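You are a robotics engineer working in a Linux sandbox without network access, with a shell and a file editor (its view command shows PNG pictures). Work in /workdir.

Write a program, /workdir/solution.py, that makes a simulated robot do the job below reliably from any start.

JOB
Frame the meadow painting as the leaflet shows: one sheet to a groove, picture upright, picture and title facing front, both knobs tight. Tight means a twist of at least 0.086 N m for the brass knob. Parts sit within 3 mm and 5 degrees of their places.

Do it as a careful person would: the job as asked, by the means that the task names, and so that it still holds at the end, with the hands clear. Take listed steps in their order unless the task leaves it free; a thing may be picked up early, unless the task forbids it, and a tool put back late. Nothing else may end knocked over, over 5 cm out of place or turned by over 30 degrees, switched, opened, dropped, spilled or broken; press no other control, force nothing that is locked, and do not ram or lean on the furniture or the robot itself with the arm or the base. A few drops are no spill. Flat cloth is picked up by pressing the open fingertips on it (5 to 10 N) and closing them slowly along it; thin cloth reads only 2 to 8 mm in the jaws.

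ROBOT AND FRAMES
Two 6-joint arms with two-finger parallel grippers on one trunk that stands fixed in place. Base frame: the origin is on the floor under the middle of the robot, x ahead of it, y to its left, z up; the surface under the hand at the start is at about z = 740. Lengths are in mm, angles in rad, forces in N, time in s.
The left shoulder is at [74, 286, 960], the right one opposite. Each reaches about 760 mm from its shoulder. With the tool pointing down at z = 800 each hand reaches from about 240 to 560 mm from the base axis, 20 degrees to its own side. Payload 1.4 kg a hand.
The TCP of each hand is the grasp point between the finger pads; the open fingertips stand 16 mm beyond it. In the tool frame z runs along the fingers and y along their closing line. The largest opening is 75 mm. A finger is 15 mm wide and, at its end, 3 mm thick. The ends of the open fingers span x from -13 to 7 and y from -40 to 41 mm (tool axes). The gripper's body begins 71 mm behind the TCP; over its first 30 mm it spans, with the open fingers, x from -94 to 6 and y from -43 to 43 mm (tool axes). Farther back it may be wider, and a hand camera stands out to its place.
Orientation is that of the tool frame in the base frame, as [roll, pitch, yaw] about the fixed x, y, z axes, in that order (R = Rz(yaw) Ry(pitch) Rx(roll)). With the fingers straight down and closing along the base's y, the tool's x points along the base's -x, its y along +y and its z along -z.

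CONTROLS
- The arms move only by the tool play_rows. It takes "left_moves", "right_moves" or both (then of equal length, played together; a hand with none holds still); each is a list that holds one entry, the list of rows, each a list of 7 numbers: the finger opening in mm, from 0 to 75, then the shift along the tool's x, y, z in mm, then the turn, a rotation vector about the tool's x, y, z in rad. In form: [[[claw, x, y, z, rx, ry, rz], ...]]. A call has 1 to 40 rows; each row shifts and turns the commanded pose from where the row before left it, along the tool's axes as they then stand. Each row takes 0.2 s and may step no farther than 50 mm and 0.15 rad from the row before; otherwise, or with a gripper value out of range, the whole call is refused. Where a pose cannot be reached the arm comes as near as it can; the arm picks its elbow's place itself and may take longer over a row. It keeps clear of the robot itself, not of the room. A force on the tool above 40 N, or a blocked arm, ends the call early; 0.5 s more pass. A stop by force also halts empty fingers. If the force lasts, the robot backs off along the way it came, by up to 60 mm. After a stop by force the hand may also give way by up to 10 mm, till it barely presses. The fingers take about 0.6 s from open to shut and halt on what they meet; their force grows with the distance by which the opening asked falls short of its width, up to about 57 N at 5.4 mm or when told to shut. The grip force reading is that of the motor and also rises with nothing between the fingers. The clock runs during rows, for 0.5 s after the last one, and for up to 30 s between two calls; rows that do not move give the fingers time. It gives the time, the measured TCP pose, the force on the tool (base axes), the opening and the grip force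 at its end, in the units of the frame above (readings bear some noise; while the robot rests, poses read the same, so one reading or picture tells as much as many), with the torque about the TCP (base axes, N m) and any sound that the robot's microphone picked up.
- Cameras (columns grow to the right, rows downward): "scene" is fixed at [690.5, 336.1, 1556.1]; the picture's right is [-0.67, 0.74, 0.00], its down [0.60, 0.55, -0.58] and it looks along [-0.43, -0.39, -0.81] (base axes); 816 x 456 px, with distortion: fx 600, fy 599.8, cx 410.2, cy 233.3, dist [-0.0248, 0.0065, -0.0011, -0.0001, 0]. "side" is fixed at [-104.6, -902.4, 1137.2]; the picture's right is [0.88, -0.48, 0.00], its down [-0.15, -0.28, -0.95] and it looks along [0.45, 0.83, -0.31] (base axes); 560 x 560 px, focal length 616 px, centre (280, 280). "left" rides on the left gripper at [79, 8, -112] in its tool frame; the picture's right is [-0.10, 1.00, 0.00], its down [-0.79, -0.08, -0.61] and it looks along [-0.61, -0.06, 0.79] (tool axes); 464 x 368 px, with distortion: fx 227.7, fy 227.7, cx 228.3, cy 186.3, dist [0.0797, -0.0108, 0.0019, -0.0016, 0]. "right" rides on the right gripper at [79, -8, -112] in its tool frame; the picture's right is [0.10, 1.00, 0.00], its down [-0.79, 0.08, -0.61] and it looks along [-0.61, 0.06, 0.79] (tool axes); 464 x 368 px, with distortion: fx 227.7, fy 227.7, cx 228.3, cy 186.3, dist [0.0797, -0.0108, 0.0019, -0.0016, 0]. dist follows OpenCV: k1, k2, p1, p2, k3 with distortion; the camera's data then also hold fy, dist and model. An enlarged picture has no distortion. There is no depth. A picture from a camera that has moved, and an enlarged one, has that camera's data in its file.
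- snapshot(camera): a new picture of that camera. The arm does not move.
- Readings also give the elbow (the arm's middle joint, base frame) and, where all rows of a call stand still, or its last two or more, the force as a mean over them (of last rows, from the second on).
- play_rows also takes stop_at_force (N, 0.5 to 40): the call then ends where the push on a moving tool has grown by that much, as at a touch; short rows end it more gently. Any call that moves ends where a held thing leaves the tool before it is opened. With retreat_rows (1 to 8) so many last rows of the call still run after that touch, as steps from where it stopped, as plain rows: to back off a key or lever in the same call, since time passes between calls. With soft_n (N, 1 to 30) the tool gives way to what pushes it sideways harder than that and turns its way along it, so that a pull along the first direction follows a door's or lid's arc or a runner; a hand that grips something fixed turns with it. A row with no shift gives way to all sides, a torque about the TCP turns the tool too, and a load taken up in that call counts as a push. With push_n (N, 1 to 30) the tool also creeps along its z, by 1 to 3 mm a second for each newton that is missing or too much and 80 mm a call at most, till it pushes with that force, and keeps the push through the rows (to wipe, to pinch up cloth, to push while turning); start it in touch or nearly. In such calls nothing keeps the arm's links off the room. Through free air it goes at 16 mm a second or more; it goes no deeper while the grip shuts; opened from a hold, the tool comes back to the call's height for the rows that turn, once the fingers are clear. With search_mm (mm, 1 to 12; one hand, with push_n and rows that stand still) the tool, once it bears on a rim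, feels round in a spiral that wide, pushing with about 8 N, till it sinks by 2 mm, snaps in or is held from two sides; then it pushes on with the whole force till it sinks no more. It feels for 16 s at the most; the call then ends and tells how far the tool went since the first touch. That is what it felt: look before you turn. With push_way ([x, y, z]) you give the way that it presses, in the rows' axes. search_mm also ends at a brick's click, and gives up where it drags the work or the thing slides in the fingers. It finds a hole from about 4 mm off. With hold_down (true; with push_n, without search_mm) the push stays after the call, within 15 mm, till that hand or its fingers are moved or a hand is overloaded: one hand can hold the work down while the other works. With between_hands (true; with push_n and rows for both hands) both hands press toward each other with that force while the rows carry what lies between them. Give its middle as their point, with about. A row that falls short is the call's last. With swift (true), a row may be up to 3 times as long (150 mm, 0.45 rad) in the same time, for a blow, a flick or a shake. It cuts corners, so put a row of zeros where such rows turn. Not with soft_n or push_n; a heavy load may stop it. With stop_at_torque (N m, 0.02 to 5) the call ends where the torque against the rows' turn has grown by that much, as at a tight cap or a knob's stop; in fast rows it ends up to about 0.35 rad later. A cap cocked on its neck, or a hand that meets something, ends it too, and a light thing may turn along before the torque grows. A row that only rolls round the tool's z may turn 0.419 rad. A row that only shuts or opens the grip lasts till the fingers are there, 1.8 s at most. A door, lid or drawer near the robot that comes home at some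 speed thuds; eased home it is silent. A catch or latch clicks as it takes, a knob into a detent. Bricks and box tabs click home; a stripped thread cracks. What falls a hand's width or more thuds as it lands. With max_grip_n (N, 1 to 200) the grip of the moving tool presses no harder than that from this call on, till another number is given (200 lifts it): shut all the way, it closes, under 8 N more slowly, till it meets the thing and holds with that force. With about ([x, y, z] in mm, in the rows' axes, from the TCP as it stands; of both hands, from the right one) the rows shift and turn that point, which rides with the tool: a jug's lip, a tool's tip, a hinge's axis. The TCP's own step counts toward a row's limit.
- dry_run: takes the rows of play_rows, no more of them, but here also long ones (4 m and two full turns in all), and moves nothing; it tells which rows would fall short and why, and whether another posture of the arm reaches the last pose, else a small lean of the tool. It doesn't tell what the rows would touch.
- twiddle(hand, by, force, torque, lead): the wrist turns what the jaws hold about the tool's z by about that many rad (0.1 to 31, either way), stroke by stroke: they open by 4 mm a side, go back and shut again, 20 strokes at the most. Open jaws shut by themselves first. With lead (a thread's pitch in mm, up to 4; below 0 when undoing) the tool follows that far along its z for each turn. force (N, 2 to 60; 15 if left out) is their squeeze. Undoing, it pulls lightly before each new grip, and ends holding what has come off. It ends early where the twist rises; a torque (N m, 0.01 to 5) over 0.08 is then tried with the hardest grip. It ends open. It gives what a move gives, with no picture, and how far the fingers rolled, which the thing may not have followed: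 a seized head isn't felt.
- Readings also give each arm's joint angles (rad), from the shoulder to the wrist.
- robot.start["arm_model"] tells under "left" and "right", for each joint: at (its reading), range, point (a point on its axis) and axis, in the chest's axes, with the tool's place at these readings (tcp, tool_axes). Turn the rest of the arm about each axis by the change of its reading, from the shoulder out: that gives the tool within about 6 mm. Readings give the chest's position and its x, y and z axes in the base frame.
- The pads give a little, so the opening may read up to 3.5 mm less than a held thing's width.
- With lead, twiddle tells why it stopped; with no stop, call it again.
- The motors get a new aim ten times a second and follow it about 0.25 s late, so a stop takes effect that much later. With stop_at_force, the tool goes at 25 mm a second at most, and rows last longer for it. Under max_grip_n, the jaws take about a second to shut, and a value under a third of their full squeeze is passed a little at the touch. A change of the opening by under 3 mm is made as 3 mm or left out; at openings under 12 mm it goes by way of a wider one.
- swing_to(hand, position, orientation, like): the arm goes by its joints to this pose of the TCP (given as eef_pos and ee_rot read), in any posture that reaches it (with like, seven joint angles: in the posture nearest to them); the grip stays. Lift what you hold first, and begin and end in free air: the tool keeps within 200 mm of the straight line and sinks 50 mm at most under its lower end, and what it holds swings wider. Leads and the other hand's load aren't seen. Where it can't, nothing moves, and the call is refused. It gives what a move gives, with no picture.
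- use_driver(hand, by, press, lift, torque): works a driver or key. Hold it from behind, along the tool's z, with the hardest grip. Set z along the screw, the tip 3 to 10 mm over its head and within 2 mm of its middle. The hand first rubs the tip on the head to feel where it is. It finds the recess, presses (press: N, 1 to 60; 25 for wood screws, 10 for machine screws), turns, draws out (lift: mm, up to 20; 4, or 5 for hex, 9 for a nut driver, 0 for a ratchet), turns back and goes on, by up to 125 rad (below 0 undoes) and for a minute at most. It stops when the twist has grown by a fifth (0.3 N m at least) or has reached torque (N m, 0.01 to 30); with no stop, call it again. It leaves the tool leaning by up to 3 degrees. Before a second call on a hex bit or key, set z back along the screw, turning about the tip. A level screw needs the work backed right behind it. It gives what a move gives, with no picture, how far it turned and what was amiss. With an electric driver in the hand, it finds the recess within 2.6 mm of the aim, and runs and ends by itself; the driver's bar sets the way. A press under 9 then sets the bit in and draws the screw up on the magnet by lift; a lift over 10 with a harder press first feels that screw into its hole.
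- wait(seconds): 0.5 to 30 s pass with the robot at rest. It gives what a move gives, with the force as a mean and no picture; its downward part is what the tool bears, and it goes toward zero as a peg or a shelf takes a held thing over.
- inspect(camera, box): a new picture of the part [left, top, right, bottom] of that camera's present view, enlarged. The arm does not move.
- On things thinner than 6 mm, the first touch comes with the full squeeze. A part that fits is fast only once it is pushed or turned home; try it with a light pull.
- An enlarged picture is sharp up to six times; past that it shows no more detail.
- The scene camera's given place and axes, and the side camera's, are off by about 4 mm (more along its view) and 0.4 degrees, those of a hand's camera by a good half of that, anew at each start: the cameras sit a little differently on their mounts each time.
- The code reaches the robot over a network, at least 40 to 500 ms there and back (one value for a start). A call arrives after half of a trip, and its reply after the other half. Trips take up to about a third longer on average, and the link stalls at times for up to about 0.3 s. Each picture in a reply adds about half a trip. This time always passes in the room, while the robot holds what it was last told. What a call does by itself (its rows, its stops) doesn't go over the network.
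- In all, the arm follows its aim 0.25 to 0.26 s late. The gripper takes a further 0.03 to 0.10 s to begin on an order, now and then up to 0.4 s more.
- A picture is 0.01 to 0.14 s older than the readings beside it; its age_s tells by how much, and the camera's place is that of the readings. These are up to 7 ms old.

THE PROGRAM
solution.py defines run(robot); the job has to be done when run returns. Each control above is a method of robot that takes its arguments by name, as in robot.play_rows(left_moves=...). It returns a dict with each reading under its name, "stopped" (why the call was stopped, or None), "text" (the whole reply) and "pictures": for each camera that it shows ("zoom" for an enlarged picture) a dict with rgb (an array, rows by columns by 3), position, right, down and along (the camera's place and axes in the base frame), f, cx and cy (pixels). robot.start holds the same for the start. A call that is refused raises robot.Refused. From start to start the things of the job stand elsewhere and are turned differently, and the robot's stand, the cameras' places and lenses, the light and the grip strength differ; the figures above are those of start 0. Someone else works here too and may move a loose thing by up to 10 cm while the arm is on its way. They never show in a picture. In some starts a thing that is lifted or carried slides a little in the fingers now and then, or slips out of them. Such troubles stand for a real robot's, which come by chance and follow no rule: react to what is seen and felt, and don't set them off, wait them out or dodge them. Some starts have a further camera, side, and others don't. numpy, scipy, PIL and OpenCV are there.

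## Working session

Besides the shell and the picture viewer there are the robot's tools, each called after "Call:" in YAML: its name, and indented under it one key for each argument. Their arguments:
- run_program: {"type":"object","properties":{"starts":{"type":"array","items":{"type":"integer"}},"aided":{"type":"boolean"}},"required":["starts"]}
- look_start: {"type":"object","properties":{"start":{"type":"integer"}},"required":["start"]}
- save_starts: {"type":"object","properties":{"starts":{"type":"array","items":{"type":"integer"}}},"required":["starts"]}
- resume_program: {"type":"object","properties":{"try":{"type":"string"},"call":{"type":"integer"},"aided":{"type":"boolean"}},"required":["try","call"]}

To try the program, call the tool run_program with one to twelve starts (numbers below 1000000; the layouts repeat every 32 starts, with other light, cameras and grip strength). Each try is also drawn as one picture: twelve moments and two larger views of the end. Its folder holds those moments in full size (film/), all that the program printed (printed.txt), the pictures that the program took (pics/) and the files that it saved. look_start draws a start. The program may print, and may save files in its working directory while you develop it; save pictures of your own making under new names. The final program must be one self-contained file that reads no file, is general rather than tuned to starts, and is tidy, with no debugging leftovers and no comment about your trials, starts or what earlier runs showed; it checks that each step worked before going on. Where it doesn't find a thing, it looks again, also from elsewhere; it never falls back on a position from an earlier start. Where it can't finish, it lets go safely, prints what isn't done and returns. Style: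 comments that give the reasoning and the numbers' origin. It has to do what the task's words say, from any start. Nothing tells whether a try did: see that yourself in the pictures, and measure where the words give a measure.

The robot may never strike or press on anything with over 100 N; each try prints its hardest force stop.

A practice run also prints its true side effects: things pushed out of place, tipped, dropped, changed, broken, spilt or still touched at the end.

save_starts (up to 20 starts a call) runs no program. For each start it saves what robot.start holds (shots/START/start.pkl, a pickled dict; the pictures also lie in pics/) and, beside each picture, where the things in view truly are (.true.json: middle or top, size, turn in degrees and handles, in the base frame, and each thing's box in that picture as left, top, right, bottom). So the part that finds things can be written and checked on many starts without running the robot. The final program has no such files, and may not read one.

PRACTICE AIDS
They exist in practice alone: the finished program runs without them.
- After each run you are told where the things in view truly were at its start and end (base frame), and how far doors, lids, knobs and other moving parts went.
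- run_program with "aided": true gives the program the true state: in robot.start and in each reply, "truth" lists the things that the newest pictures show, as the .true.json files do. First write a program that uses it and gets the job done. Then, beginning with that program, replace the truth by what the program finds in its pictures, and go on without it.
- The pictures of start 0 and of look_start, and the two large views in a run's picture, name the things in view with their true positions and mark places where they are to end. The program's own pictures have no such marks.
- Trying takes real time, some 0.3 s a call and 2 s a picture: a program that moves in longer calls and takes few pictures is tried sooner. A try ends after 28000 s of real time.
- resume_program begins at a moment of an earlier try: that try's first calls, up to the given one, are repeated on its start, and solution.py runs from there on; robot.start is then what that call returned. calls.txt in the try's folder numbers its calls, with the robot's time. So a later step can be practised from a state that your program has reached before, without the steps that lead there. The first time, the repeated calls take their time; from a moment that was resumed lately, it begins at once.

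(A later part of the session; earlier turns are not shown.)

```bash
cd /workdir; cat dev/src/c_wscan.py dev/src/d_kin.py dev/src/e_grasps.py
```

```text
# ---------------------------------------------------------------------------
# Seeking a body that may be anywhere
# ---------------------------------------------------------------------------

SIGHTS = unit(np.random.default_rng(0).standard_normal((400, 3)))  # about 10 degrees apart


@functools.lru_cache(maxsize=None)
def sketches(shape, count=72):
    """For each of the sights, points spread over the edges that show from there, and those edges' directions."""
    random, found = np.random.default_rng(0), []
    for sight in SIGHTS:
        eye = shape.corners.mean(axis=0) + 700 * sight
        edges = shape.outline(eye)
        ways = edges[:, 1] - edges[:, 0]
        ends = np.r_[0, np.linalg.norm(np.cross(ways, sight), axis=1).cumsum()]
        part, edge = np.modf(np.interp(np.linspace(0, ends[-1], 6 * count + 2)[1:-1], ends, np.arange(len(ends))))
        points, ways = edges[edge.astype(int), 0] + part[:, None] * ways[edge.astype(int)], ways[edge.astype(int)]
        shown = np.r_[np.flatnonzero(~shape.hides(points, eye)), 0]
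        pick = random.permutation(shown[np.linspace(0, len(shown) - 1, count, endpoint=False).astype(int)])
        found.append(np.r_[points[pick], unit(ways[pick])])
    return np.array(found, np.float32).reshape(len(SIGHTS), 2, count, 3)


@functools.lru_cache(maxsize=None)
def rests(shape):
    """The poses in which a body lies still on level ground, with its middle over the origin."""
    hull, middle, found = ConvexHull(shape.corners), (shape.corners.min(axis=0) + shape.corners.max(axis=0)) / 2, []
    for plane in np.unique(hull.equations.round(3), axis=0):
        down = unit(plane[:3] + 1e-6)
        pose = frame(rot(unit(np.cross(down, -Z)) * np.arccos(-down[2]))) @ shift(*-middle)
        corners = carry(pose, shape.corners)
        base = corners[corners[:, 2] < corners[:, 2].min() + 0.1, :2]
        # It tips over if its middle is not well above that face, or is high above a small one.
        if ConvexHull(base, qhull_options="QJ").equations[:, 2].max() < 0.2 * corners[:, 2].min():
            found.append(shift(z=-corners[:, 2].min()) @ pose)
    return np.array(found)


def likeness(picture, shape, poses, blur, count=None):
    """For each pose, the share of the body's edges that have one of the picture's within about `blur` mm."""
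    if len(poses) > 4000:
        return np.concatenate([likeness(picture, shape, part, blur, count)
                               for part in np.array_split(poses, len(poses) // 3000 + 1)])
    seen = (inv(picture.pose) @ poses).astype(np.float32)
    middles = carry(seen, [shape.corners.mean(axis=0)])
    sketch = sketches(shape)[((-middles @ seen[:, :3, :3])[:, 0] @ SIGHTS.T).argmax(axis=1), :, :count]
    turned = np.ascontiguousarray(np.moveaxis(sketch @ np.swapaxes(seen[:, None, :3, :3], -1, -2), (1, 3), (0, 1)))
    (x, y, z), (dx, dy, dz) = turned[0] + seen[:, :3, 3].T[..., None], turned[1]
    z = np.maximum(z, 1)
    bins = np.round(np.arctan2(x * dz - z * dx, z * dy - y * dz) / np.pi * Picture.BINS).astype(int) % Picture.BINS
    u, v = (np.clip(w / z * float(picture.f) + float(picture.middle[k]) + 1.5, 0, picture.size[k] + 1).astype(int)
            for k, w in enumerate((x, y)))
    far = picture.distances()[bins, v, u]
    width = np.maximum(blur * picture.f / np.maximum(middles[..., 2], 1), 1.2).astype(np.float32)
    return np.where(far == 255, 0.2, 1 / (1 + (far / width) ** 2)).mean(axis=1)


def scan(pictures, shape, guesses, step, keep=4):
    """The most likely places of a body, best first, from guesses about `step` mm apart. It is kept at their heights."""
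    def ranked(poses, *how):
        return poses[np.argsort(-sum(likeness(picture, shape, poses, *how) for picture in pictures))]

    def busy(picture):
        """Most guesses lie on the bare table, with no edge anywhere near their middles."""
        seen = carry(inv(picture.pose), guesses[:, :3, :3] @ middle + guesses[:, :3, 3])
        u, v = np.clip(picture.pixels(seen) + 1.5, 0, picture.size + 1).astype(int).T
        return picture.distances().min(axis=0)[v, u] < np.minimum((2 + radius / 5) * picture.f / seen[:, 2], 250)

    random, middle = np.random.default_rng(0), shape.corners.mean(axis=0)
    radius = np.linalg.norm(shape.corners - middle, axis=1).max()
    poses = guesses[np.any([busy(picture) for picture in pictures], axis=0)]
    if not len(poses):
        return []
    poses = ranked(poses, 0.7 * step, 20)[:6000]
    for blur, rivals in zip(step * np.array([0.7, 0.5, 0.35, 0.22, 0.14]), (150, 80, 40, 20, keep)):
        poses = ranked(poses, blur)
        # Guesses that are nearly alike count once, so that rival solutions stay alive.
        marks, best = carry(poses, middle + radius * np.eye(3)).reshape(-1, 9), []
        left = np.arange(len(poses))
        while len(left) and len(best) < rivals:
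            best.append(poses[left[0]])
            left = left[np.abs(marks[left] - marks[left[0]]).max(axis=1) > 1.5 * step]
        poses = np.repeat(best, 6000 // len(best), axis=0)
        noise = random.standard_normal((len(poses), 3)) * blur * random.uniform(0, 1.2, (len(poses), 1))
        pivots = carry(poses, [middle])[:, 0]
        turns = rot(noise[:, 2:] * Z / radius * 1.5)
        poses = frame(turns, pivots + noise * (1, 1, 0) - np.einsum("nij,nj->ni", turns, pivots)) @ poses
    return best


# ---------------------------------------------------------------------------
# The arms: where the readings put a hand, and where it truly is
# ---------------------------------------------------------------------------

HANDS = ["left", "right"]
JOINTS = [0, 1, 3, 4, 5, 6]  # the readings list seven joints; the third is a dummy
LEVERS = np.array([450, 450, 350, 220, 180, 120])  # mm that the hand sweeps for a radian of each joint
MASSES = np.array([0, 1.3, 1.0, 0.45, 0.4, 0.8])  # kg of each link; only the pattern of the sag rests on them

# What parts the true hand from its readings, as typical value and spread. The rows: the joints' zero (rad), their
# sag (rad per N m), their play (rad), the place of the arm's base, and the place of the camera on the hand.
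FLAWS = np.array([np.zeros(6), np.array([0, 0.04, 0.04, 0.3, 0.5, 0]) * DEG,
                  np.array([0, 0, 0, 0.18, 0.15, 0.1]) * DEG, [0, 0, 0, 0, -0.9 * DEG, 0], np.zeros(6)])
FLAW_SPREAD = np.array([np.array([1, 1, 1, 2.3, 2.3, 2.5]) * DEG, np.array([0, 0.03, 0.05, 0.12, 0.4, 0]) * DEG,
                        np.array([0, 0, 0, 0.05, 0.1, 0.1]) * DEG, np.diag(spread((8, 4, 3), (0.3, 0.5, 0.1))),
                        np.diag(spread((2, 2, 3.5), 0.25))])


def wrap(angle):
    return (angle + np.pi) % (2 * np.pi) - np.pi


@functools.lru_cache(maxsize=None)
def hand_balls(opening):
    """Balls (x, y, z, radius) that fill the hand; the radii hold a margin that grows away from the fingertips."""
    balls = []
    for z in (14.5, 10, 5, 0, -6, -13, -21, -30, -40, -51, -63):
        far, thick = (np.interp(-z, -FINGER[:, 0], FINGER[:, k]) for k in (1, 2))
        half = thick / 2
        for x in np.linspace(6 - half, far + half, int((6 - far) / (thick + 5)) + 2):
            balls += [(x, side * (opening / 2 + half), z, half + 0.8 + (14.5 - z) / 25) for side in (-1, 1)]
    balls += [(x, y, -78.5, 21) for x in (-82, -57, -32, -7) for y in (-29, -10, 10, 29)] + [(-84, 0, -100, 21)]
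    balls += [(-44, 0, z, 36) for z in (-110, -140, -170)] + [(x, 0, -122, 17) for x in (0, 22, 44, 66)]
    return np.array(balls + [(88, y, -125, 25) for y in (-10, 10)])


class Arm:
    """A turret, three joints in one upright plane, and a yaw and a roll joint whose axes meet."""

    def __init__(self, start, hand):
        model = start["arm_model"][hand]
        chest = frame(np.array(start["chest axes"]).T, start["chest position"])
        self.hand = hand
        self.at, self.range = np.array(model["at"])[JOINTS], np.array(model["range"])[JOINTS]
        self.points = carry(chest, np.array(model["point"])[JOINTS])
        self.axes = unit(np.array(model["axis"])[JOINTS] @ chest[:3, :3].T)
        self.tool = chest @ frame(Rotation.from_matrix(np.array(model["tool_axes"]).T).as_matrix(), model["tcp"])
        self.outward = np.cross(self.axes[1], Z)
        self.wrist = self.points[5] + self.axes[5] * ((self.points[4] - self.points[5]) @ self.axes[5])
        self.screws = frame(np.cross(np.eye(3), self.axes[:, None]), np.cross(self.points, self.axes))
        self.screws[:, 3, 3] = 0
        self.weights = np.r_[(self.points[:4] + self.points[1:5]) / 2, carry(self.tool, [(-44, 0, -166), (-30, 0, -90)])]
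        # Balls that fill the links: number of the link, middle, radius.
        yaw_motor = self.points[4] + 15 * unit(self.points[4] - self.wrist)
        self.limbs = ([(k, self.points[k] + part * (self.points[k + 1] - self.points[k]), 55)
                       for k in (1, 2) for part in (0, 0.25, 0.5, 0.75)] + [(2, self.points[3], 48), (3, yaw_motor, 48)])
        self.flaws = FLAWS
        self.slack = np.eye(4)  # what the last picture showed of the true pose beyond the flaws
        self.aim = self.reading(start)  # the commanded pose, from which the rows count
        self.joints = self.goal = self.inverse(self.aim)[0]  # as read and as last asked for
        self.trim = np.zeros(3)  # added to the command, against the joints' softness and friction
        self.trail = []  # the poses by which the hand came from free air to where it is
        data = start["pictures"][hand]
        self.eye = inv(self.aim) @ camera_pose(data)
        self.lens = data["f"], np.array([data["cx"], data["cy"]]), np.array(data["rgb"].shape[1::-1])
        self.claw = self.opening = min(75, round(start[hand + "_gripper_width"]))  # as commanded and as read

    def reading(self, reply):
        return frame(Rotation.from_euler("xyz", reply[self.hand + "_ee_rot"]).as_matrix(), reply[self.hand + "_eef_pos"])

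    def links(self, joints):
        """How each link has moved from the model's own posture."""
        angle = (joints - self.at)[..., None, None]
        links = np.eye(4) + np.sin(angle) * self.screws + (1 - np.cos(angle)) * (self.screws @ self.screws)
        for k in range(1, 6):
            links[..., k, :, :] = links[..., k - 1, :, :] @ links[..., k, :, :]
        return links

    def forward(self, joints):
        """The tool's pose as it would be read."""
        return self.links(joints)[..., 5, :, :] @ self.tool

    def inverse(self, poses):
        """Joint angles (elbow up) for a stack of poses as read; NaN where a pose is out of reach."""
        moved = np.reshape(poses, (-1, 4, 4)) @ inv(self.tool)
        base, normal, yaw, roll = self.points[0], self.axes[1], self.axes[4], self.axes[5]
        wrist = moved[:, :3, :3] @ self.wrist + moved[:, :3, 3] - base
        swing = np.arctan2(wrist @ normal, wrist @ self.outward)
        back = rot(-swing[:, None] * Z)
        rest = back @ moved[:, :3, :3]

        def flat(vector):  # in the arm's plane, a joint's turn is a product of complex numbers
            return vector @ Z + 1j * (vector @ self.outward)

        straight = np.cross(yaw, normal) * np.sign(np.cross(yaw, normal) @ roll)
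        aside = np.cross(yaw, straight)
        lean_out = np.arcsin(np.clip(rest @ roll @ aside, -1, 1)) - np.arcsin(roll @ aside)
        pitch = np.angle(flat(rest @ roll) / flat(straight))
        upper, lower, palm = (flat(b - a) for a, b in zip(self.points[1:4], [*self.points[2:4], self.wrist]))
        reach = flat(np.einsum("nij,nj->ni", back, wrist)) - flat(self.points[1] - base) - palm * np.exp(1j * pitch)
        cosine = (np.abs(reach) ** 2 - abs(upper) ** 2 - abs(lower) ** 2) / (2 * abs(upper) * abs(lower))
        elbow = np.arccos(np.where(np.abs(cosine) < 1, cosine, np.nan)) - np.angle(lower / upper)
        shoulder = wrap(np.angle(reach) - np.angle(upper + lower * np.exp(1j * np.nan_to_num(elbow))))
        rest = rotvec(rot(-lean_out[:, None] * yaw) @ rot(-pitch[:, None] * normal) @ rest)
        turns = np.c_[swing * np.sign(self.axes[0, 2]), shoulder, elbow, pitch - shoulder - elbow, lean_out,
                      rest @ roll]
        middle = self.range.mean(axis=1)
        return middle + wrap(self.at + turns - middle)

    def room(self, joints):
        """How far (rad) the joints are from their nearest end; below 0 if past it or out of reach."""
        # A straight elbow and a wrist yawed all the way are singular, so these ends count as nearer.
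        low, high = self.range[:, 0] + (0, 0, 0.45, 0, 0.15, 0), self.range[:, 1] - (0, 0, 0, 0, 0.15, 0)
        return np.nan_to_num(np.minimum(joints - low, high - joints).min(axis=-1), nan=-1.0)

    def bend(self, joints, flaws):
        """By how much the true joints differ from their readings."""
        links = self.links(joints)
        points, weights = (np.einsum("...kij,kj->...ki", links[..., :3, :3], p) + links[..., :3, 3]
                           for p in (self.points, self.weights))
        axes = np.einsum("...kij,kj->...ki", links[..., :3, :3], self.axes)
        beyond = np.triu(np.ones((6, 6))) * MASSES
        moments = (beyond @ weights - beyond.sum(axis=1)[:, None] * points) / 1000
        torque = (np.cross(moments, -9.81 * Z) * axes).sum(axis=-1)
        return flaws[0] + flaws[1] * torque + flaws[2] * np.tanh(torque / 0.15)

    def stand(self, flaws):
        base = shift(*self.points[0])
        return base @ twist(flaws[3]) @ inv(base)

    def model(self, joints, flaws):
        """The tool's true pose, if the arm has these flaws."""
        return self.stand(flaws) @ self.forward(joints + self.bend(joints, flaws))

    def pose(self, joints=None):
        return self.slack @ self.model(self.joints if joints is None else joints, self.flaws)

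    def camera(self):
        """The camera's true pose in the tool's frame."""
        return self.eye @ twist(self.flaws[4])

    def solve(self, poses):
        """The joint readings at which the tool truly has these poses."""
        bent = self.inverse(inv(self.slack @ self.stand(self.flaws)) @ poses)
        joints = bent - self.bend(bent, self.flaws)
        return bent - self.bend(joints, self.flaws)

    def balls(self, joints, tool_balls):
        """Middles, for each posture, and radii of the balls on the links and on the tool."""
        links = self.stand(self.flaws) @ self.links(joints + self.bend(joints, self.flaws))
        limbs = np.stack([links[:, k, :3, :3] @ middle + links[:, k, :3, 3] for k, middle, _ in self.limbs], axis=1)
        middles = np.concatenate([limbs, carry(self.slack @ links[:, 5] @ self.tool, tool_balls[:, :3])], axis=1)
        return middles, np.r_[[radius for _, _, radius in self.limbs], tool_balls[:, 3]]


# ---------------------------------------------------------------------------
# How each part may be held, and where it belongs
# ---------------------------------------------------------------------------

class Grasps:
    """Poses of the tool in a part's frame, with the width between the pads and a cost for being awkward."""

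    def __init__(self, tools=(), widths=(), costs=(), fits=()):
        self.tools, self.widths = np.reshape(tools, (-1, 4, 4)), np.reshape(widths, -1)
        self.costs, self.fits = np.reshape(costs, -1), np.reshape(fits, -1).astype(bool)

    def __getitem__(self, pick):
        return Grasps(self.tools[pick], self.widths[pick], self.costs[pick], self.fits[pick])

    def add(self, spots, closing, width, tilts, toward=-Z, cost=0.0, fits=True):
        """The fingertips reach as far as the spots. Flat pads let the tool tilt only about their closing line.

        `fits` tells whether the part can be put in its place from such a hold, or only be carried.
        """
        for spot, sign, tilt in itertools.product(np.array(spots, float), (1, -1), tilts):
            along = rot(closing * tilt * DEG) @ toward
            axes = np.c_[np.cross(sign * closing, along), sign * closing, along]
            pad, tips = axes @ (-2, 0, 9), np.array([(-6, 0, 16), (6, 0, 16)]) @ axes.T
            tool = frame(axes, spot - pad + toward * (pad @ toward - (tips @ toward).max()))
            self.tools, self.widths = np.r_[self.tools, [tool]], np.r_[self.widths, width]
            self.costs = np.r_[self.costs, cost + abs(tilt) / 60 + np.linalg.norm(spot[:2]) / 100]
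            self.fits = np.r_[self.fits, fits]
        return self


TILTS = range(-60, 61, 10)
SHEET_HOLD = 14.0  # so deep the fingers reach over a sheet's upper edge


def post_grasps():
    grasps = Grasps()
    for closing, width, across in ((X, 32, Y), (Y, 20, X)):
        grasps.add([(0, 3, POST_HEIGHT - 26)], closing, width, TILTS, cost=0.3 * closing[1])
        for side, z in itertools.product((-1, 1), (50, 70, 90, 110, 130)):
            grasps.add([(0, 3, z) + 9 * side * across], closing, width, range(-45, 46, 15), side * across, cost=1.0)
    return grasps


def rail_grasps():
    grasps = Grasps().add([(0, y, 7) for y in (-25, 0, 25)], X, 32, range(-40, 41, 10))
    for side in (-1, 1):
        # For a rail on its side: from that side, at an end, where the tenon is not in the way.
        grasps.add([(3 * side, y, 10) for y in (-43, 43)], Z, 20, range(-45, 46, 15), -side * X, fits=False)
        # Askew, by two edges, for a rail that lies out of an upright hand's reach.
        askew = rot(side * 15 * DEG * Y)
        grasps.add([(0, y, 6) for y in (-25, 25)], askew @ X, 34.5, range(-40, 41, 20), askew @ -Z, cost=2, fits=False)
    return grasps.add([(0, y, 16) for y in (-43, 43)], X, 32, range(-45, 46, 15), Z, fits=False)


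def top_grasps():
    grasps = Grasps().add([(0, y, 4) for y in (-45, -22, 0, 22, 45)], X, 32, TILTS)
    for toward, closing, width, depth in ((X, Z, 20, 6), (-X, Z, 20, 6), (Z, X, 32, 6)):
        grasps.add([(0, y, 10) + depth * toward for y in (-45, 45)], closing, width, range(-45, 46, 15), toward, fits=False)
    return grasps


def title_grasps():
    # By its ends; tilted away from the plate's side, the hand would stand in the frame.
    grasps = Grasps().add([(0, 0, 2.5)], Y, 68, range(-70, -34, 5))
    grasps.add([(1, 0, 1)], Y, 68, range(-30, 41, 15), fits=False)
    # Lying on its back, or on its plate.
    grasps.add([(5, 0, 6.5)], Y, 68, range(-30, 31, 15), X, fits=False)
    return grasps.add([(-2, 0, 6.5)], Y, 68, range(-60, 61, 15), rot(120 * DEG * Y) @ -Z, fits=False)


def knob_grasps():
    grasps = Grasps()
    for angle in range(0, 180, 20):
        grasps.add([(0, 0, 2)], rot(Z * angle * DEG) @ X, 18, range(-40, 41, 10))
    return grasps


GRASPS = {
    # One finger goes into a mortise, the other round the foot's end.
    "foot": Grasps().add([(FRAME_X, side * 82.7, -6) for side in (-1, 1)], Y, 24.6, range(-40, 41, 10)),
    "bottom rail": rail_grasps(), "top rail": top_grasps(), "title block": title_grasps(),
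    **dict.fromkeys(POSTS, post_grasps()), **dict.fromkeys(KNOBS, knob_grasps()),
    **dict.fromkeys(SHEETS, Grasps().add([(0, y, SHEET_HEIGHT - SHEET_HOLD) for y in (-42, -22, 0, 22, 42)], X, 2,
                                         range(-80, 81, 10)))}

# Holds on the lower end, which leave all of the upper one to the other hand.
RELAYS = {**dict.fromkeys(POSTS, Grasps().add([(0, 3, 12)], X, 32, range(-60, 61, 30), Z, fits=False)),
          **dict.fromkeys(SHEETS, Grasps().add([(0, 0, SHEET_HOLD + 6)], X, 2, range(-60, 61, 30), Z, fits=False))}
STROKE_HOLDS = [Grasps().add([(0, 0, 2)], X, 18, [tilt])[0] for tilt in sorted(range(-40, 41, 10), key=abs)]
SMALL = KNOBS + ["title block"]  # too small for two hands
BOARD_SPOTS = [(-62, 80, 0), (-50, 20, 0), (0, 30, 0), (-20, -40, 0)]  # on the board, clear of its slots

FLIP = turn(Z, 180)
TOP_Z = POST_HEIGHT + TOP_HEIGHT
# Each part's place in the foot's frame. The first upright and the first knob go to the right.
SEATS = {POSTS[0]: shift(FRAME_X, -POST_Y), POSTS[1]: shift(FRAME_X, POST_Y) @ FLIP, "bottom rail": shift(FRAME_X),
         **{name: shift(FRAME_X + (1.5 - k) * GROOVE_PITCH, 0, RAIL_FLOOR) for k, name in enumerate(SHEETS)},
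         "top rail": shift(FRAME_X, 0, POST_HEIGHT),
         KNOBS[0]: shift(FRAME_X, -POST_Y, TOP_Z), KNOBS[1]: shift(FRAME_X, POST_Y, TOP_Z), "title block": shift(-29)}
# How far a part slides into its seat: the length of the tenon, the groove or the stud.
DEPTHS = {**dict.fromkeys(POSTS, POST_TENON), **dict.fromkeys(SHEETS, POST_HEIGHT - RAIL_FLOOR), "bottom rail": RAIL_TENON,
          "top rail": STUD_HEIGHT, **dict.fromkeys(KNOBS, STUD_HEIGHT - TOP_HEIGHT), "title block": TITLE_TENON}

# The hand does not fit between the uprights, so it leans to the front with the bottom rail, which rolls over
# its front edge into the slot when it is let go.
RAIL_ROLL = 38.0


def ways(name):
    """Each way into a part's seat, as poses in the foot's frame: from where it waits to where the hand lets go."""
    seat = SEATS[name]
    above = shift(z=DEPTHS[name] + 12) @ seat
    if name in SHEETS:
        # The studs leave a sheet only 5 mm a side, so it waits in front of them. The fingers are thicker than the
        # gap to the next sheet, so they let go early, and the groove guides the sheet the rest of the way.
        return [np.array([shift(-30) @ above, above, shift(z=80) @ seat, shift(z=SHEET_HOLD + 2.5) @ seat])]
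    if name in KNOBS:
        return [np.array([above, shift(z=THREAD) @ seat]) @ turn(Z, angle) for angle in range(0, 360, 40)]
    found = np.array([above, blend(above, seat, 0.5), seat])
    if name == "bottom rail":
        rolled = seat @ shift(-18.6, 0, 0.5) @ turn(Y, -RAIL_ROLL) @ shift(16)
        found = np.array([shift(-42, 0, 45) @ rolled, shift(z=45) @ rolled, rolled])
    return [found, found @ FLIP] if name.endswith("rail") else [found]


def open_width(name, width):
    """The opening on the way to and from a part: 3 mm a side in the foot's mortise, else up to 7.

    A sheet may lean either way in the rack, by 5 mm at its top.
    """
    return np.minimum(width + (7 if name == "foot" else 30 if name in SHEETS else 14), 75)
```

```bash
cd /workdir; cat dev/src/f_bench.py
```

```text
# ---------------------------------------------------------------------------
# What is known of the bench, and planning on it
# ---------------------------------------------------------------------------

BACK_OFF = 32.0  # the hand comes to a part, and leaves it, by this far along its fingers
LIFT = 32.0  # enough to draw any part out of its slot
GOOD = 0.45  # an ease from which on a move has all the room that it needs
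BEADS = {name: shape.beads() for name, shape in SHAPES.items()}


class Trouble(Exception):
    """A step did not go as planned."""


class Bench:
    """Each thing's pose is kept in the frame of its holder: the table (None), another thing or a hand."""

    def __init__(self, start):
        self.arms = {hand: Arm(start, hand) for hand in HANDS}
        self.poses, self.holder = {}, {}
        self.lost = set(SHAPES) - set(STORED)  # the things that are not yet, or no longer, known to be at their poses
        self.random = np.random.default_rng(0)

    @property
    def margin(self):
        """The distance to keep from everything on the way: enough to pass over a part that lies somewhere unknown."""
        return 35.0 if self.lost else 12.0

    def known(self):
        """The things that have a pose and are not in a hand."""
        return [name for name in self.holder if self.chain(name)[0] in self.holder]

    def chain(self, name):
        return [] if name is None else self.chain(self.holder.get(name)) + [name]

    def pose(self, name):
        first, *rest = self.chain(name)
        return (self.arms[first].pose() if first in HANDS else self.poses[first]) @ place(self.poses, rest)

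    def put(self, name, pose, holder=None):
        self.poses[name], self.holder[name] = rigid(pose), holder

    def things(self, holder):
        return [name for name in self.holder if self.holder[name] == holder]

    def other(self, arm):
        return self.arms[HANDS[arm.hand == HANDS[0]]]

    # Keeping clear -----------------------------------------------------------

    def tool_balls(self, arm):
        """The balls of the hand and of what it holds."""
        balls = [hand_balls(arm.opening)]
        for name in self.things(arm.hand):
            balls.append(np.c_[carry(self.poses[name], BEADS[name]), np.zeros(len(BEADS[name]))])
        return np.concatenate(balls)

    def company(self, arm, postures=None):
        """The balls of an arm as it stands, or at these postures, for the other arm to keep off."""
        middles, radii = arm.balls(arm.joints[None] if postures is None else postures, self.tool_balls(arm))
        return middles.reshape(-1, 3), np.tile(radii, len(middles))

    def clearance(self, arm, joints, tool_balls, ignore=(), company=None):
        """For each posture, the least distance from the things, from the arm's own links and from the company."""
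        if len(joints) > 150:  # in portions, to spare memory
            return np.concatenate([self.clearance(arm, part, tool_balls, ignore, company)
                                   for part in np.array_split(joints, len(joints) // 100 + 1)])
        middles, radii = arm.balls(joints, tool_balls)
        outer, tool = slice(6, None), slice(len(arm.limbs), None)  # the first six balls stay high above the bench
        gaps = [SURROUNDINGS.gap(middles[:, outer]) - radii[outer]]
        for name in self.known():
            if name not in ignore:
                gaps.append(SHAPES[name].gap(carry(inv(self.pose(name)), middles[:, outer])) - radii[outer])
        gaps += [np.linalg.norm(middles[:, tool] - middles[:, k, None], axis=2) - radii[tool] - radii[k] for k in range(6)]
        if company is not None:
            gaps.append(between(middles, *company) - radii)
        return np.min([gap.min(axis=1) for gap in gaps], axis=0)

    def path(self, arm, goal):
        """Postures from the present one to the goal, with free straight ways between them: a lazy road map."""
        balls, company = self.tool_balls(arm), self.company(self.other(arm))
        ends = np.array([arm.joints, goal])
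        tight = self.clearance(arm, ends, balls, company=company)
        if not tight[1] > -1:
            return None

        def free(a, b):
            way = np.linspace(a, b, int(np.linalg.norm((a - b) * LEVERS) / 10) + 3)
            # At its ends the way is closer to things than the margin, and has to draw away from them.
            need = np.minimum((tight - 1.5 + 0.12 * cdist(way * LEVERS, ends * LEVERS)).min(axis=1), self.margin)
            return all((self.clearance(arm, way[k::3], balls, company=company) > need[k::3]).all() for k in (1, 0, 2))

        if free(*ends):
            return ends
        for count in (150, 400, 1000):
            nodes = np.r_[ends, self.stops(arm, ends, count)]
            nodes = nodes[np.r_[True, True, self.clearance(arm, nodes[2:], balls, company=company) > self.margin]]
            # The power makes short, likely free edges cheaper than long ones.
            lengths, known = cdist(nodes * LEVERS, nodes * LEVERS) ** 1.4, set()
            for _ in range(count):
                before = dijkstra(lengths, indices=0, return_predecessors=True)[1]
                if before[1] < 0:
                    break
                route = [1]
                while route[0] != 0:
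                    route.insert(0, before[route[0]])
                for a, b in zip(route, route[1:]):
                    if (a, b) not in known and not free(nodes[a], nodes[b]):
                        lengths[a, b] = lengths[b, a] = 0
                        break
                    known.add((a, b))
                else:
                    for k in range(len(route) - 2, 0, -1):
                        if free(nodes[route[k - 1]], nodes[route[k + 1]]):
                            del route[k]
                    return nodes[route]
        return None

    def stops(self, arm, ends, count):
        """Postures to pass through: some above and beside the ends, some scattered about the line between them."""
        near = frame(np.tile(np.eye(3), (count, 1, 1)), self.random.normal((0, 0, 50), 40, (count, 3)))
        near = arm.solve(near @ arm.pose(ends)[self.random.integers(2, size=count)])
        wide = ends[0] + self.random.random((2 * count, 1)) * (ends[1] - ends[0])
        wide += self.random.normal(0, 0.45, wide.shape) * self.random.random((2 * count, 1))
        stops = np.r_[near[:count // 3], wide]
        return stops[arm.room(stops) > 0.05][:count]

    # Choosing holds ----------------------------------------------------------

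    def ease(self, arm, name, way, grasps):
        """How well each grasp does for a part that goes this way: 1 with room to spare, below 0 not at all.

        At the way's last pose the hand also has to come or leave along its fingers.
        """
        steps = [pose @ grasps.tools for pose in way]
        steps += [steps[-1] @ shift(z=-BACK_OFF * part) for part in (0.5, 1)]
        joints = arm.solve(np.concatenate(steps)).reshape(len(steps), -1, 6)
        ease = np.minimum(arm.room(joints).min(axis=0) / 0.2 - 0.15, 1)
        for width in np.unique(grasps.widths[ease > 0]):
            pick = (ease > 0) & (grasps.widths == width)
            gap = self.clearance(arm, joints[:, pick].reshape(-1, 6), hand_balls(open_width(name, width)), [name])
            # Fingertips come within two or three millimetres of a top or a neighbour in most holds.
            ease[pick] = np.minimum(ease[pick], 0.5 + gap.reshape(len(steps), -1).min(axis=0) / 2)
        return ease

    def taking(self, arm, name, pose=None, grasps=None):
        pose = self.pose(name) if pose is None else pose
        return self.ease(arm, name, [shift(z=LIFT) @ pose, pose], grasps or GRASPS[name])

    def fitting(self, arm, name, grasps=None):
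        """Ease of each grasp (columns) for putting the part in its place by each of its ways (rows)."""
        grasps = grasps or GRASPS[name]
        return np.array([np.where(grasps.fits, self.ease(arm, name, self.pose("foot") @ way, grasps), -1) for way in ways(name)])

    def stroke(self, name):
        """The longest clockwise turn of a knob on its stud: its length in degrees, the arm, the grasp at its start."""
        best, seat = (0, None, None), self.pose("foot") @ SEATS[name]
        for arm, hold in itertools.product(self.arms.values(), STROKE_HOLDS):
            turned = Grasps(frame(rot(np.arange(0, -360, -10)[:, None] * DEG * Z)) @ hold.tools, *np.tile([hold.widths, [0], [1]], 36))
            free = self.ease(arm, name, [shift(z=THREAD) @ seat, shift(z=1.5) @ seat], turned) > 0.3
            joints = arm.solve(seat @ turned.tools)
            linked = free & np.roll(free, -1) & (np.abs(joints - np.roll(joints, -1, axis=0)).max(axis=1) < 0.5)
            runs = [np.argmin(np.r_[np.roll(linked, -k), False]) for k in range(36)]
            # The holds come with the most upright first; past half a turn, a longer stroke is no reason to lean more.
            best = max(best, (min(10 * max(runs), 180), arm, turned[np.argmax(runs)]), key=lambda plan: plan[0])
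        return best

    def best_hold(self, name, pose=None):
        """Ease, arm and grasp with which one hand takes the part and puts it in its place."""
        return self.choose(name, {arm: np.minimum(self.taking(arm, name, pose), self.fitting(arm, name).max(axis=0))
                                  for arm in self.arms.values()})

    def choose(self, name, eases):
        grasps = GRASPS[name]
        arm = max(eases, key=lambda arm: merit(eases[arm], grasps).max())
        best = merit(eases[arm], grasps).argmax()
        return eases[arm][best], arm, grasps[best]

    def meeting(self, name, giver, holds, eases, gap=8.0, relay=False):
        """Plan a hand-over from one of these holds: its ease, the hold, the other hand's grasp, the part's pose.

        In a relay the other hand only keeps the part till the first one takes it back with a better grasp.
        """
        taker, grasps, best = self.other(giver), (RELAYS if relay else GRASPS)[name], (-1, None, None, None)
        fitting = np.full(len(grasps.tools), self.fitting(giver, name).max()) if relay else self.fitting(taker, name).max(axis=0)
        # The best pairs are much alike; some chance in the order brings different ones to the fore.
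        pairs = np.add.outer(merit(eases, holds), merit(fitting, grasps))
        pairs += self.random.normal(0, 0.04, pairs.shape)
        order = zip(*np.unravel_index(np.argsort(-pairs, axis=None), pairs.shape))
        apart_enough = ((a, b) for a, b in order if min(eases[a], fitting[b]) > 0 and hands_gap(name, holds[a], grasps[b]) > gap)
        for a, b in itertools.islice(apart_enough, 30):
            if min(eases[a], fitting[b]) > best[0]:
                ease, pose = self.mid_air(name, giver, holds[a], grasps[b])
                best = max(best, (min(ease, eases[a], fitting[b]), holds[a], grasps[b], pose), key=lambda plan: plan[0])
            if best[0] > GOOD:
                break
        return best

    def mid_air(self, name, giver, hold, grasp, count=2000):
        """Ease and pose of a place for the part, between the arms and above the things, where both holds are in reach."""
        taker, middle = self.other(giver), (hold.tools[0, :3, 3] + grasp.tools[0, :3, 3]) / 2
        low, high = (270, -130, 960), (450, 130, 1130)
        turns, spots = Rotation.random(count, random_state=self.random).as_matrix(), self.random.uniform(low, high, (count, 3))
        for scatter in (0.25, 0.12, None):
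            poses = frame(turns, spots - turns @ middle)
            joints = [np.array([arm.solve(poses @ held.tools[0] @ shift(z=-back)) for back in (0, BACK_OFF)])
                      for arm, held in ((giver, hold), (taker, grasp))]
            room = np.minimum(giver.room(joints[0]), taker.room(joints[1])).min(axis=0)
            if scatter is None or np.sort(room)[-15] > 0.2:
                break
            best = np.repeat(np.argsort(-room)[:40], count // 40)
            turns = rot(self.random.normal(0, scatter, (count, 3))) @ turns[best]
            spots = np.clip(spots[best] + self.random.normal(0, 150 * scatter, (count, 3)), low, high)
        beads = np.c_[carry(inv(hold.tools[0]), BEADS[name]), np.zeros(len(BEADS[name]))]
        wide = [hand_balls(open_width(name, held.widths[0])) for held in (hold, grasp)]
        for k in np.argsort(-room)[np.arange(25) ** 2 // 3 + np.arange(25)]:
            if room[k] < 0.05:
                break
            limbs, radii = giver.balls(joints[0][:1, k], wide[0][:0])
            theirs, sizes = taker.balls(joints[1][:1, k], wide[1][:0])
            gaps = [self.clearance(giver, joints[0][:, k], np.r_[wide[0], beads], [name], (theirs[0], sizes)),
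                    self.clearance(taker, joints[1][:, k], wide[1], [name], (limbs[0], radii))]
            if np.min(gaps) > 20:
                return room[k] / 0.2 - 0.15, poses[k]
        return -1, None

    def stopover(self, name, arm, holds, eases):
        """Plan to stand the part somewhere so that it can be taken anew: ease, the hold, the part's pose."""
        known = [carry(self.pose(base), SHAPES[base].corners)[:, :2] for base in ("foot", "board", "rack")]
        # Only the table round these three is known to be there.
        rim, best, later = ConvexHull(np.concatenate(known)).equations, (-1, None, None), self.finished(name)
        spots = self.random.uniform(self.pose("foot")[:2, 3] - 400, self.pose("foot")[:2, 3] + 400, (1200, 2))
        spots = [(x, y, TABLE_Z) for x, y in spots[(spots @ rim[:, :2].T + rim[:, 2]).max(axis=1) < 35]]
        spots += [tuple(spot) for spot in carry(self.pose("board"), BOARD_SPOTS)] * 10
        for x, y, z in self.random.permutation(spots):
            pose = level(x, y, z + (DEPTHS[name] if name in SLOTS else 0), self.random.uniform(-180, 180))
            beads = carry(shift(z=12) @ pose, BEADS[name])
            if min(SHAPES[thing].gap(carry(inv(self.pose(thing)), beads)).min() for thing in self.known() if thing != name) < 10:
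                continue
            setting = np.minimum(eases, self.taking(arm, name, pose, holds))
            pick = merit(setting, holds).argmax()
            if setting[pick] > max(best[0], 0):
                best = max(best, (min(setting[pick], later.best_hold(name, pose)[0]), holds[pick], pose), key=lambda plan: plan[0])
                if best[0] > GOOD:
                    break
        return best

    def finished(self, name):
        """The bench as it will be when it is this part's turn."""
        later = copy.copy(self)
        later.poses, later.holder = dict(self.poses), dict(self.holder)
        for part in itertools.takewhile(name.__ne__, SEATS):
            later.put(part, SEATS[part], "foot")
        return later

    def first_hold(self, name):
        """Ease, arm and grasp to take a part with: straight to its place if that is easy, else by way of a change of grip."""
        plans = [self.best_hold(name)]
        taking = {arm: self.taking(arm, name) for arm in self.arms.values()}
        changes = [self.meeting, functools.partial(self.meeting, relay=True) if name in RELAYS else self.stopover]
        for change in changes[name in SMALL:]:
            for arm in sorted(taking, key=lambda arm: -taking[arm].max()):
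                if max(plan[0] for plan in plans) < GOOD and taking[arm].max() > 0:
                    ease, hold = change(name, arm, GRASPS[name], taking[arm])[:2]
                    # A change of grip is a risk of its own.
                    plans.append((ease - 0.15 * (ease < GOOD), arm, hold))
        return max(plans, key=lambda plan: plan[0])

    # Choosing where to look from ---------------------------------------------

    def lookouts(self, arm, target, distances, company, count=5000):
        """Free postures, with the camera's pose, at which the target shows above the fingers in the picture."""
        draw = self.random.uniform
        up, around = np.arcsin(draw(0.3, 1, count)), draw(0, 2 * np.pi, count)
        sight = -np.c_[np.cos(up) * np.cos(around), np.cos(up) * np.sin(around), np.sin(up)]
        ray = unit(np.c_[draw(-0.3, 0.3, count), draw(-0.45, -0.25, count), np.ones(count)])
        onto = unit(np.cross(ray, sight)) * np.arccos((ray * sight).sum(axis=1))[:, None]
        eyes = target - sight * draw(*distances, (count, 1))
        cameras = frame(rot(sight * draw(-np.pi, np.pi, (count, 1))) @ rot(onto), eyes)
        joints = arm.solve(cameras @ inv(arm.camera()))
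        keep = arm.room(joints) > 0.08
        keep[keep] = self.clearance(arm, joints[keep], self.tool_balls(arm), company=company) > self.margin + 8
        return joints[keep], cameras[keep]

    def screens(self, arm, apart_from=()):
        """All that may hide something from this arm's camera, each as shape and chain."""
        other, limbs = self.other(arm), Shape()
        middles, radii = other.balls(other.joints[None], hand_balls(other.opening)[-6:])
        for middle, radius in zip(middles[0], radii):
            limbs.ball(middle, radius)
        return ([(SHAPES[name], self.chain(name)) for name in self.holder if name not in (*apart_from, "clear pane")]
                + [(hand_shape(each.opening), [each.hand]) for each in self.arms.values()] + [(limbs, [])])


def between(points, middles, radii):
    """Distance of each point from the nearest of these balls."""
    gaps = np.full(points.shape[:-1], np.inf)
    for size in np.unique(np.ceil(radii / 3)):
        pick = np.ceil(radii / 3) == size
        gaps = np.minimum(gaps, cKDTree(middles[pick]).query(points, distance_upper_bound=200)[0] - radii[pick].max())
    return gaps


def merit(eases, grasps):
    return np.minimum(eases, 0.7) - 0.12 * grasps.costs - 10 * (eases <= 0)


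def hands_gap(name, hold, grasp):
    """Distance between two hands on one part, also while one of them comes or leaves with its fingers open."""
    balls = [hand_balls(open_width(name, held.widths[0])) for held in (hold, grasp)]
    gaps = []
    for backs in ((0, 0), (0, BACK_OFF), (BACK_OFF, 0)):
        a, b = (carry(held.tools[0] @ shift(z=-back), its[:, :3]) for held, back, its in zip((hold, grasp), backs, balls))
        gaps.append((cdist(a, b) - balls[0][:, 3:] - balls[1][:, 3]).min())
        if gaps[-1] < 0:
            break
    return min(gaps)
```

```bash
cd /workdir; cat dev/src/g_worker.py
```

```text
# ---------------------------------------------------------------------------
# Moving and looking
# ---------------------------------------------------------------------------

HAND_DOUBT = spread(1.5, 0.3)  # what the fitted flaws leave of a hand's error
DOWN = turn(Y, 180)
PARKED = {"left": shift(235, 400, 1015) @ DOWN, "right": shift(235, -430, 1015) @ DOWN}


def lying(mm, degrees):
    """The doubt about a thing that stands on the table."""
    return spread((mm, mm, 0), (0, 0, degrees))


class Worker(Bench):
    """The bench together with the robot that works on it."""

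    def __init__(self, robot):
        super().__init__(robot.start)
        self.robot, self.reply = robot, robot.start
        self.fixed = [camera for camera in ("scene", "side") if camera in robot.start["pictures"]]
        self.grasp = {}  # with which each part was last taken

    def note(self, reply):
        self.reply = reply
        for hand, arm in self.arms.items():
            arm.joints, arm.opening = arm.inverse(arm.reading(reply))[0], round(reply[hand + "_gripper_width"])

    def play(self, arm, aims, **limits):
        """Command these poses, a row each."""
        for first in range(0, len(aims), 40):
            rows = []
            for aim in aims[first:first + 40]:
                # The robot rounds a row to 0.1 mm and 0.01 degrees; counting on from that keeps it from adding up.
                step = untwist(inv(arm.aim) @ aim)
                rows.append([float(arm.claw), *step[:3].round(1).tolist(), *((step[3:] / DEG).round(2) * DEG).tolist()])
                arm.aim = arm.aim @ twist(np.array(rows[-1][1:]))
            self.note(self.robot.play_rows(**{arm.hand + "_moves": [rows]}, **limits))
            stopped = self.reply["stopped"] or apart(arm.aim, arm.reading(self.reply))[0] > 30 and "it fell short"
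            if stopped:
                arm.aim, arm.goal, arm.trim = arm.reading(self.reply), arm.joints, np.zeros(3)
            for each in self.arms.values():
                for name in self.things(each.hand):
                    if each.claw == 0 and not self.grips(each, self.grasp[name]):
                        self.put(name, shift(*self.pose(name)[:2, 3], TABLE_Z) @ rests(SHAPES[name])[0])
                        self.lost.add(name)
                        raise Trouble(f"the {name} slipped out of the {each.hand} hand")
            if stopped:
                raise Trouble(f"the {arm.hand} hand was stopped: {stopped}")

    def grips(self, arm, grasp):
        """Whether the opening suits this grasp. The pads give by up to 3.5 mm, on a sheet by 1 mm."""
        return max(grasp.widths[0] - 4.5, 0.5) < self.reply[arm.hand + "_gripper_width"] < grasp.widths[0] + 2.5

    def follow(self, arm, postures, stride=32.0, **limits):
        """Go through the postures in rows of `stride` mm at most, and of 0.13 rad, which is near the limit."""
        way = [arm.inverse(arm.aim)[0]]
        for posture in postures:
            fine = arm.forward(np.linspace(way[-1], posture, 9))
            steps = untwist(inv(fine[:-1]) @ fine[1:]) * 8
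            rows = max(np.linalg.norm(steps[:, :3], axis=1).max() / stride,
                       np.linalg.norm(steps[:, 3:], axis=1).max() / min(0.13, stride / 100))
            way += list(np.linspace(way[-1], posture, int(rows) + 2)[1:])
        self.play(arm, arm.forward(np.array(way[1:])), **limits)

    def glide(self, arm, *poses, stride=10.0, **limits):
        """Take the tool along straight lines through these true poses."""
        way = [arm.pose(arm.goal)]
        for pose in poses:
            far, angle = apart(way[-1], pose)
            count = int(max(far / stride, angle / 5)) + 1
            way += [blend(way[-1], pose, (k + 1) / count) for k in range(count)]
        postures = arm.solve(shift(*arm.trim) @ np.array(way[1:]))
        if arm.room(postures).min() < -0.02:
            raise Trouble(f"the {arm.hand} hand cannot reach there")
        arm.goal = arm.solve(poses[-1])[0]
        self.follow(arm, postures, 1.5 * stride, **limits)
        for pose in poses:
            loop = [k for k, old in enumerate(arm.trail) if max(apart(old, pose)) < 2]
            arm.trail = arm.trail[:loop[0] + 1] if loop else arm.trail + [pose]

    def retreat(self, arm):
        """Back out by the way that the hand came in."""
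        if arm.claw == 0 and arm.opening > 0 and not self.things(arm.hand):
            self.set_claw(arm, min(arm.opening + 8, 75))
        trail, arm.trail, arm.goal, arm.trim = arm.trail[::-1], [], arm.joints, np.zeros(3)
        self.glide(arm, arm.pose(), *trail, stride=5)

    def settle(self, arm, pose, tolerance, point=(0, 0, 0), run_up=(), rounds=6):
        """Glide to the pose and trim the command till the readings put that point of the tool where it belongs.

        Friction holds the joints back by up to 2 mm against the way they go, so a run-up in the direction of the
        move that follows makes the trim hold good for that move.
        """
        miss = np.zeros(3)
        for _ in range(rounds):
            # The joints stick and slip by about a millimetre, so the whole miss would overshoot.
            arm.trim = np.clip(arm.trim + 0.7 * miss, -10, 10)
            self.glide(arm, *run_up, pose, stride=4)
            miss = carry(pose, point) - carry(arm.pose(), point)
            if np.linalg.norm(miss * (1, 1, 0.5)) < tolerance:  # height matters least
                return
            if np.linalg.norm(miss + arm.trim) > 13:
                raise Trouble(f"something is in the way of the {arm.hand} hand")

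    def relax(self, arm):
        """Command the hand to where it is, so that it no longer presses."""
        arm.trim = np.zeros(3)
        self.glide(arm, arm.pose(), stride=4)

    def go(self, arm, posture):
        """Go to a posture round all things, if there is a way."""
        route = self.path(arm, posture)
        if route is not None:
            arm.slack, arm.trim, arm.goal, arm.trail = np.eye(4), np.zeros(3), posture, []
            # The arm trails its command and would cut corners, so it rests for a row at each.
            self.follow(arm, np.repeat(route[1:], 2, axis=0))
            arm.trail = [arm.pose(posture)]
        return route is not None

    def park(self, arm):
        home = arm.inverse(PARKED[arm.hand])[0]
        return np.abs(home - arm.joints).max() < 0.05 or self.go(arm, home)

    def travel(self, arm, posture):
        """Go to a posture. The other hand is sent home if it is in the way."""
        if not (self.go(arm, posture) or (self.park(self.other(arm)) and self.go(arm, posture))):
            raise Trouble(f"no free way for the {arm.hand} hand")

    def make_way(self, arm, tools):
        """Send the other hand home if it is near any of these poses of the tool."""
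        other = self.other(arm)
        postures = arm.solve(np.array(tools))
        if arm.room(postures).min() < 0:
            raise Trouble(f"the {arm.hand} hand cannot reach there")
        middles, radii = self.company(arm, postures)
        if (between(middles, *self.company(other)) - radii).min() < 25:
            self.park(other)

    def set_claw(self, arm, opening, rows=4, **limits):
        arm.claw = opening
        self.play(arm, np.array([arm.aim] * rows), **limits)

    # Looking -----------------------------------------------------------------

    def snap(self, camera, lens=None, focus=None):
        """A new picture, enlarged on the points of the focus (in the camera's frame) if they fill little of it."""
        if focus is not None:
            f, middle, size = lens
            pixels = middle + f * focus[:, :2] / np.maximum(focus[:, 2:], 1)
            low, high = np.clip(pixels.min(axis=0) - 12, 0, size), np.clip(pixels.max(axis=0) + 12, 0, size)
            # Past four times, the edges are wider than the fit's reach.
            half = size * np.clip(((high - low) / size).max(), 0.25, 1) / 2
            middle = np.clip((low + high) / 2, half, size - half)
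            if half[0] < 0.42 * size[0]:
                box = [int(edge) for edge in (*(middle - half), *(middle + half))]
                return Picture(self.robot.inspect(camera=camera, box=box)["pictures"]["zoom"])
        return Picture(self.robot.snapshot(camera=camera)["pictures"][camera])

    def picture(self, arm, focus=None):
        """A picture from the arm's camera, with that camera's true pose."""
        picture = self.snap(arm.hand, arm.lens, None if focus is None else carry(inv(arm.pose() @ arm.camera()), focus))
        # The arm creeps on after a move; the picture's own place is the newest reading.
        arm.joints = arm.inverse(picture.pose @ inv(arm.eye))[0]
        picture.pose = arm.pose() @ arm.camera()
        return picture

    def view(self, arm, picture, names):
        bodies = {name: (SHAPES[name], self.chain(name)) for name in names}
        return View(picture, [arm.hand, arm.camera()], bodies, self.screens(arm, names))

    def all_poses(self):
        return {**self.poses, **{hand: arm.pose() for hand, arm in self.arms.items()}}

    def look(self, arms, doubts, focus=None, beside=()):
        """Fit the doubted things, and those `beside` them, to new pictures. Nothing is taken over yet."""
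        views = [self.view(arm, self.picture(arm, focus), [*doubts, *beside]) for arm in arms]
        hands = {arm.hand: HAND_DOUBT for arm in arms}
        best = Fit(self.all_poses(), {**doubts, **hands}, views).solve()
        # Things slip and get pushed, so they are also sought farther off; that needs clearly better evidence.
        for wider in ({name: 3 * doubt for name, doubt in doubts.items()},
                      {name: spread(6, 8) if self.holder[name] in HANDS else doubt for name, doubt in doubts.items()}):
            fit = Fit(self.all_poses(), {**wider, **hands}, views).solve()
            best = fit if fit.score() > best.score() + 3 else best
            if not any(self.holder[name] in HANDS and best.support[name] < 0.65 for name in doubts):
                break
        return best

    def believe(self, fit, *needed):
        """Take over the fitted poses, unless one of the needed things is not there."""
        for name in needed:
            if fit.misses(name):
                raise Trouble(f"the {name} is not where it should be")
        for name in fit.free:
            if name in HANDS:
                arm = self.arms[name]
                arm.slack = rigid(fit[name] @ inv(fit.prior[name]) @ arm.slack)
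            else:
                self.poses[name] = fit[name]

    def watch(self, arm, points, company=None, across=None, anew=False):
        """Take the arm's camera to where it sees most of the points, best with the direction `across` in the picture.

        With `anew`, a view that differs from the present one is preferred.
        """
        target = points.mean(axis=0)
        joints, cameras = self.lookouts(arm, target, (170, 400), company or self.company(self.other(arm)))
        if not len(joints):
            return False
        sights, far = unit(target - cameras[:, :3, 3]), np.linalg.norm(target - cameras[:, :3, 3], axis=1)
        # Steep views show no heights, flat ones no holes.
        worth = -np.linalg.norm((joints - arm.joints) * LEVERS, axis=1) / 4000 - far / 400 - np.abs(sights[:, 2] + 0.65)
        worth -= 0 if across is None else np.abs(sights @ across)
        worth += anew * np.minimum(np.linalg.norm(sights - unit(target - (arm.pose() @ arm.camera())[:3, 3]), axis=1), 0.5) * 2
        best, poses = np.argsort(-worth)[:80], self.all_poses()
        screens = self.screens(arm)
        for k in best:
            poses[arm.hand] = cameras[k] @ inv(arm.camera())
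            seen = carry(inv(cameras[k]), points)
            hidden = (np.abs(seen[:, :2]) > (0.9, 0.72) * seen[:, 2:]).any(axis=1)  # the picture's rim
            for shape, chain in screens:
                to_body = inv(place(poses, chain))
                hidden |= shape.hides(carry(to_body, points), carry(to_body, cameras[k, :3, 3]))
            worth[k] -= 3 * hidden.mean()
        return any(self.go(arm, joints[k]) for k in best[np.argsort(-worth[best])][:5])

    # Finding the arms' flaws -------------------------------------------------

    def survey(self, views=9):
        """Look at the three large things from postures that differ as much as they can, and fit the flaws to that."""
        bases, sightings = ("foot", "board", "rack"), []
        for arm in self.arms.values():
            company = self.company(self.other(arm))
            choice = np.concatenate([self.lookouts(arm, self.pose(base)[:3, 3], (210, 380), company)[0] for base in bases])
            been = [arm.joints]
            while len(been) <= views and len(choice):
                novelty = cdist(choice, been).min(axis=1)
                # The first looks stay close to home, while little is known.
                pick = novelty.argmin() if len(been) == 1 else np.argsort(-novelty)[len(choice) // (4 * len(been))]
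                posture, choice = choice[pick], np.delete(choice, pick, axis=0)
                if not self.go(arm, posture):
                    continue
                been.append(posture)
                sightings += self.sight(arm, bases, spread(9, 3) if sum(s[0] is arm for s in sightings) < 6 else spread(3, 1))
                self.fit_flaws(bases, sightings)
            self.park(arm)
            if sum(s[0] is arm for s in sightings) < 6:
                raise Trouble(f"the {arm.hand} camera did not recognise the bench")

    def family(self, base):
        """A thing and the parts on it that show firm edges; the sheets lean in their slots."""
        return [base] + [name for name in self.things(base) if name not in SHEETS]

    def sight(self, arm, bases, doubt):
        """For each large thing in a new picture: arm, joints, its name, the camera's pose from it, and that pose's weight."""
        picture, sightings = self.picture(arm), []
        view = self.view(arm, picture, [name for base in bases for name in self.family(base)])
        whole = Fit(self.all_poses(), {arm.hand: doubt, **dict.fromkeys(bases, lying(2, 0.7))}, [view]).solve()
        for base in bases:
            views = [self.view(arm, picture, self.family(base))]
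            fit = Fit(whole.poses(), {arm.hand: spread(5, 1.5)}, views).refine(views)
            if sum(fit.count.values()) > 45 and fit.support[base] > 0.4:
                covariance = fit.root(arm.hand) @ fit.root(arm.hand).T + spread(0.3, 0.07) ** 2
                sightings.append((arm, arm.joints, base, inv(fit[base]) @ fit[arm.hand] @ arm.camera(),
                                  np.linalg.inv(np.linalg.cholesky(covariance))))
        return sightings

    def fit_flaws(self, bases, sightings):
        """Least squares on both arms' flaws and the places of the large things."""
        if not sightings:
            return
        size, loose = FLAWS.size, lying(8, 3)[:, [0, 1, 5]]

        def unpack(z):
            flaws = {hand: FLAWS + FLAW_SPREAD * z[k * size:(k + 1) * size].reshape(FLAWS.shape) for k, hand in enumerate(HANDS)}
            return flaws, {base: self.poses[base] @ twist(loose @ part) for base, part in zip(bases, z[2 * size:].reshape(-1, 3))}

        def misses(z):
            (flaws, poses), found = unpack(z), [z]
            for hand, arm in self.arms.items():
                mine = [s[1:] for s in sightings if s[0] is arm]
                if mine:
                    joints, names, cameras, weights = zip(*mine)
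                    seen = np.array([poses[name] for name in names]) @ np.array(cameras) @ inv(arm.eye @ twist(flaws[hand][4]))
                    miss = np.einsum("nij,nj->ni", weights, untwist(inv(seen) @ arm.model(np.array(joints), flaws[hand])))
                    # A wrong sighting, or one of a thing that was moved, loses its say.
                    found.append((miss / (1 + (miss ** 2).sum(axis=1, keepdims=True) / 15) ** 0.35).ravel())
            return np.concatenate(found)

        known = [np.divide(arm.flaws - FLAWS, FLAW_SPREAD, out=np.zeros_like(FLAWS), where=FLAW_SPREAD > 0) for arm in self.arms.values()]
        flaws, poses = unpack(least_squares(misses, np.r_[np.ravel(known), np.zeros(3 * len(bases))], max_nfev=12).x)
        self.poses.update(poses)
        for hand, arm in self.arms.items():
            arm.flaws = flaws[hand]
```

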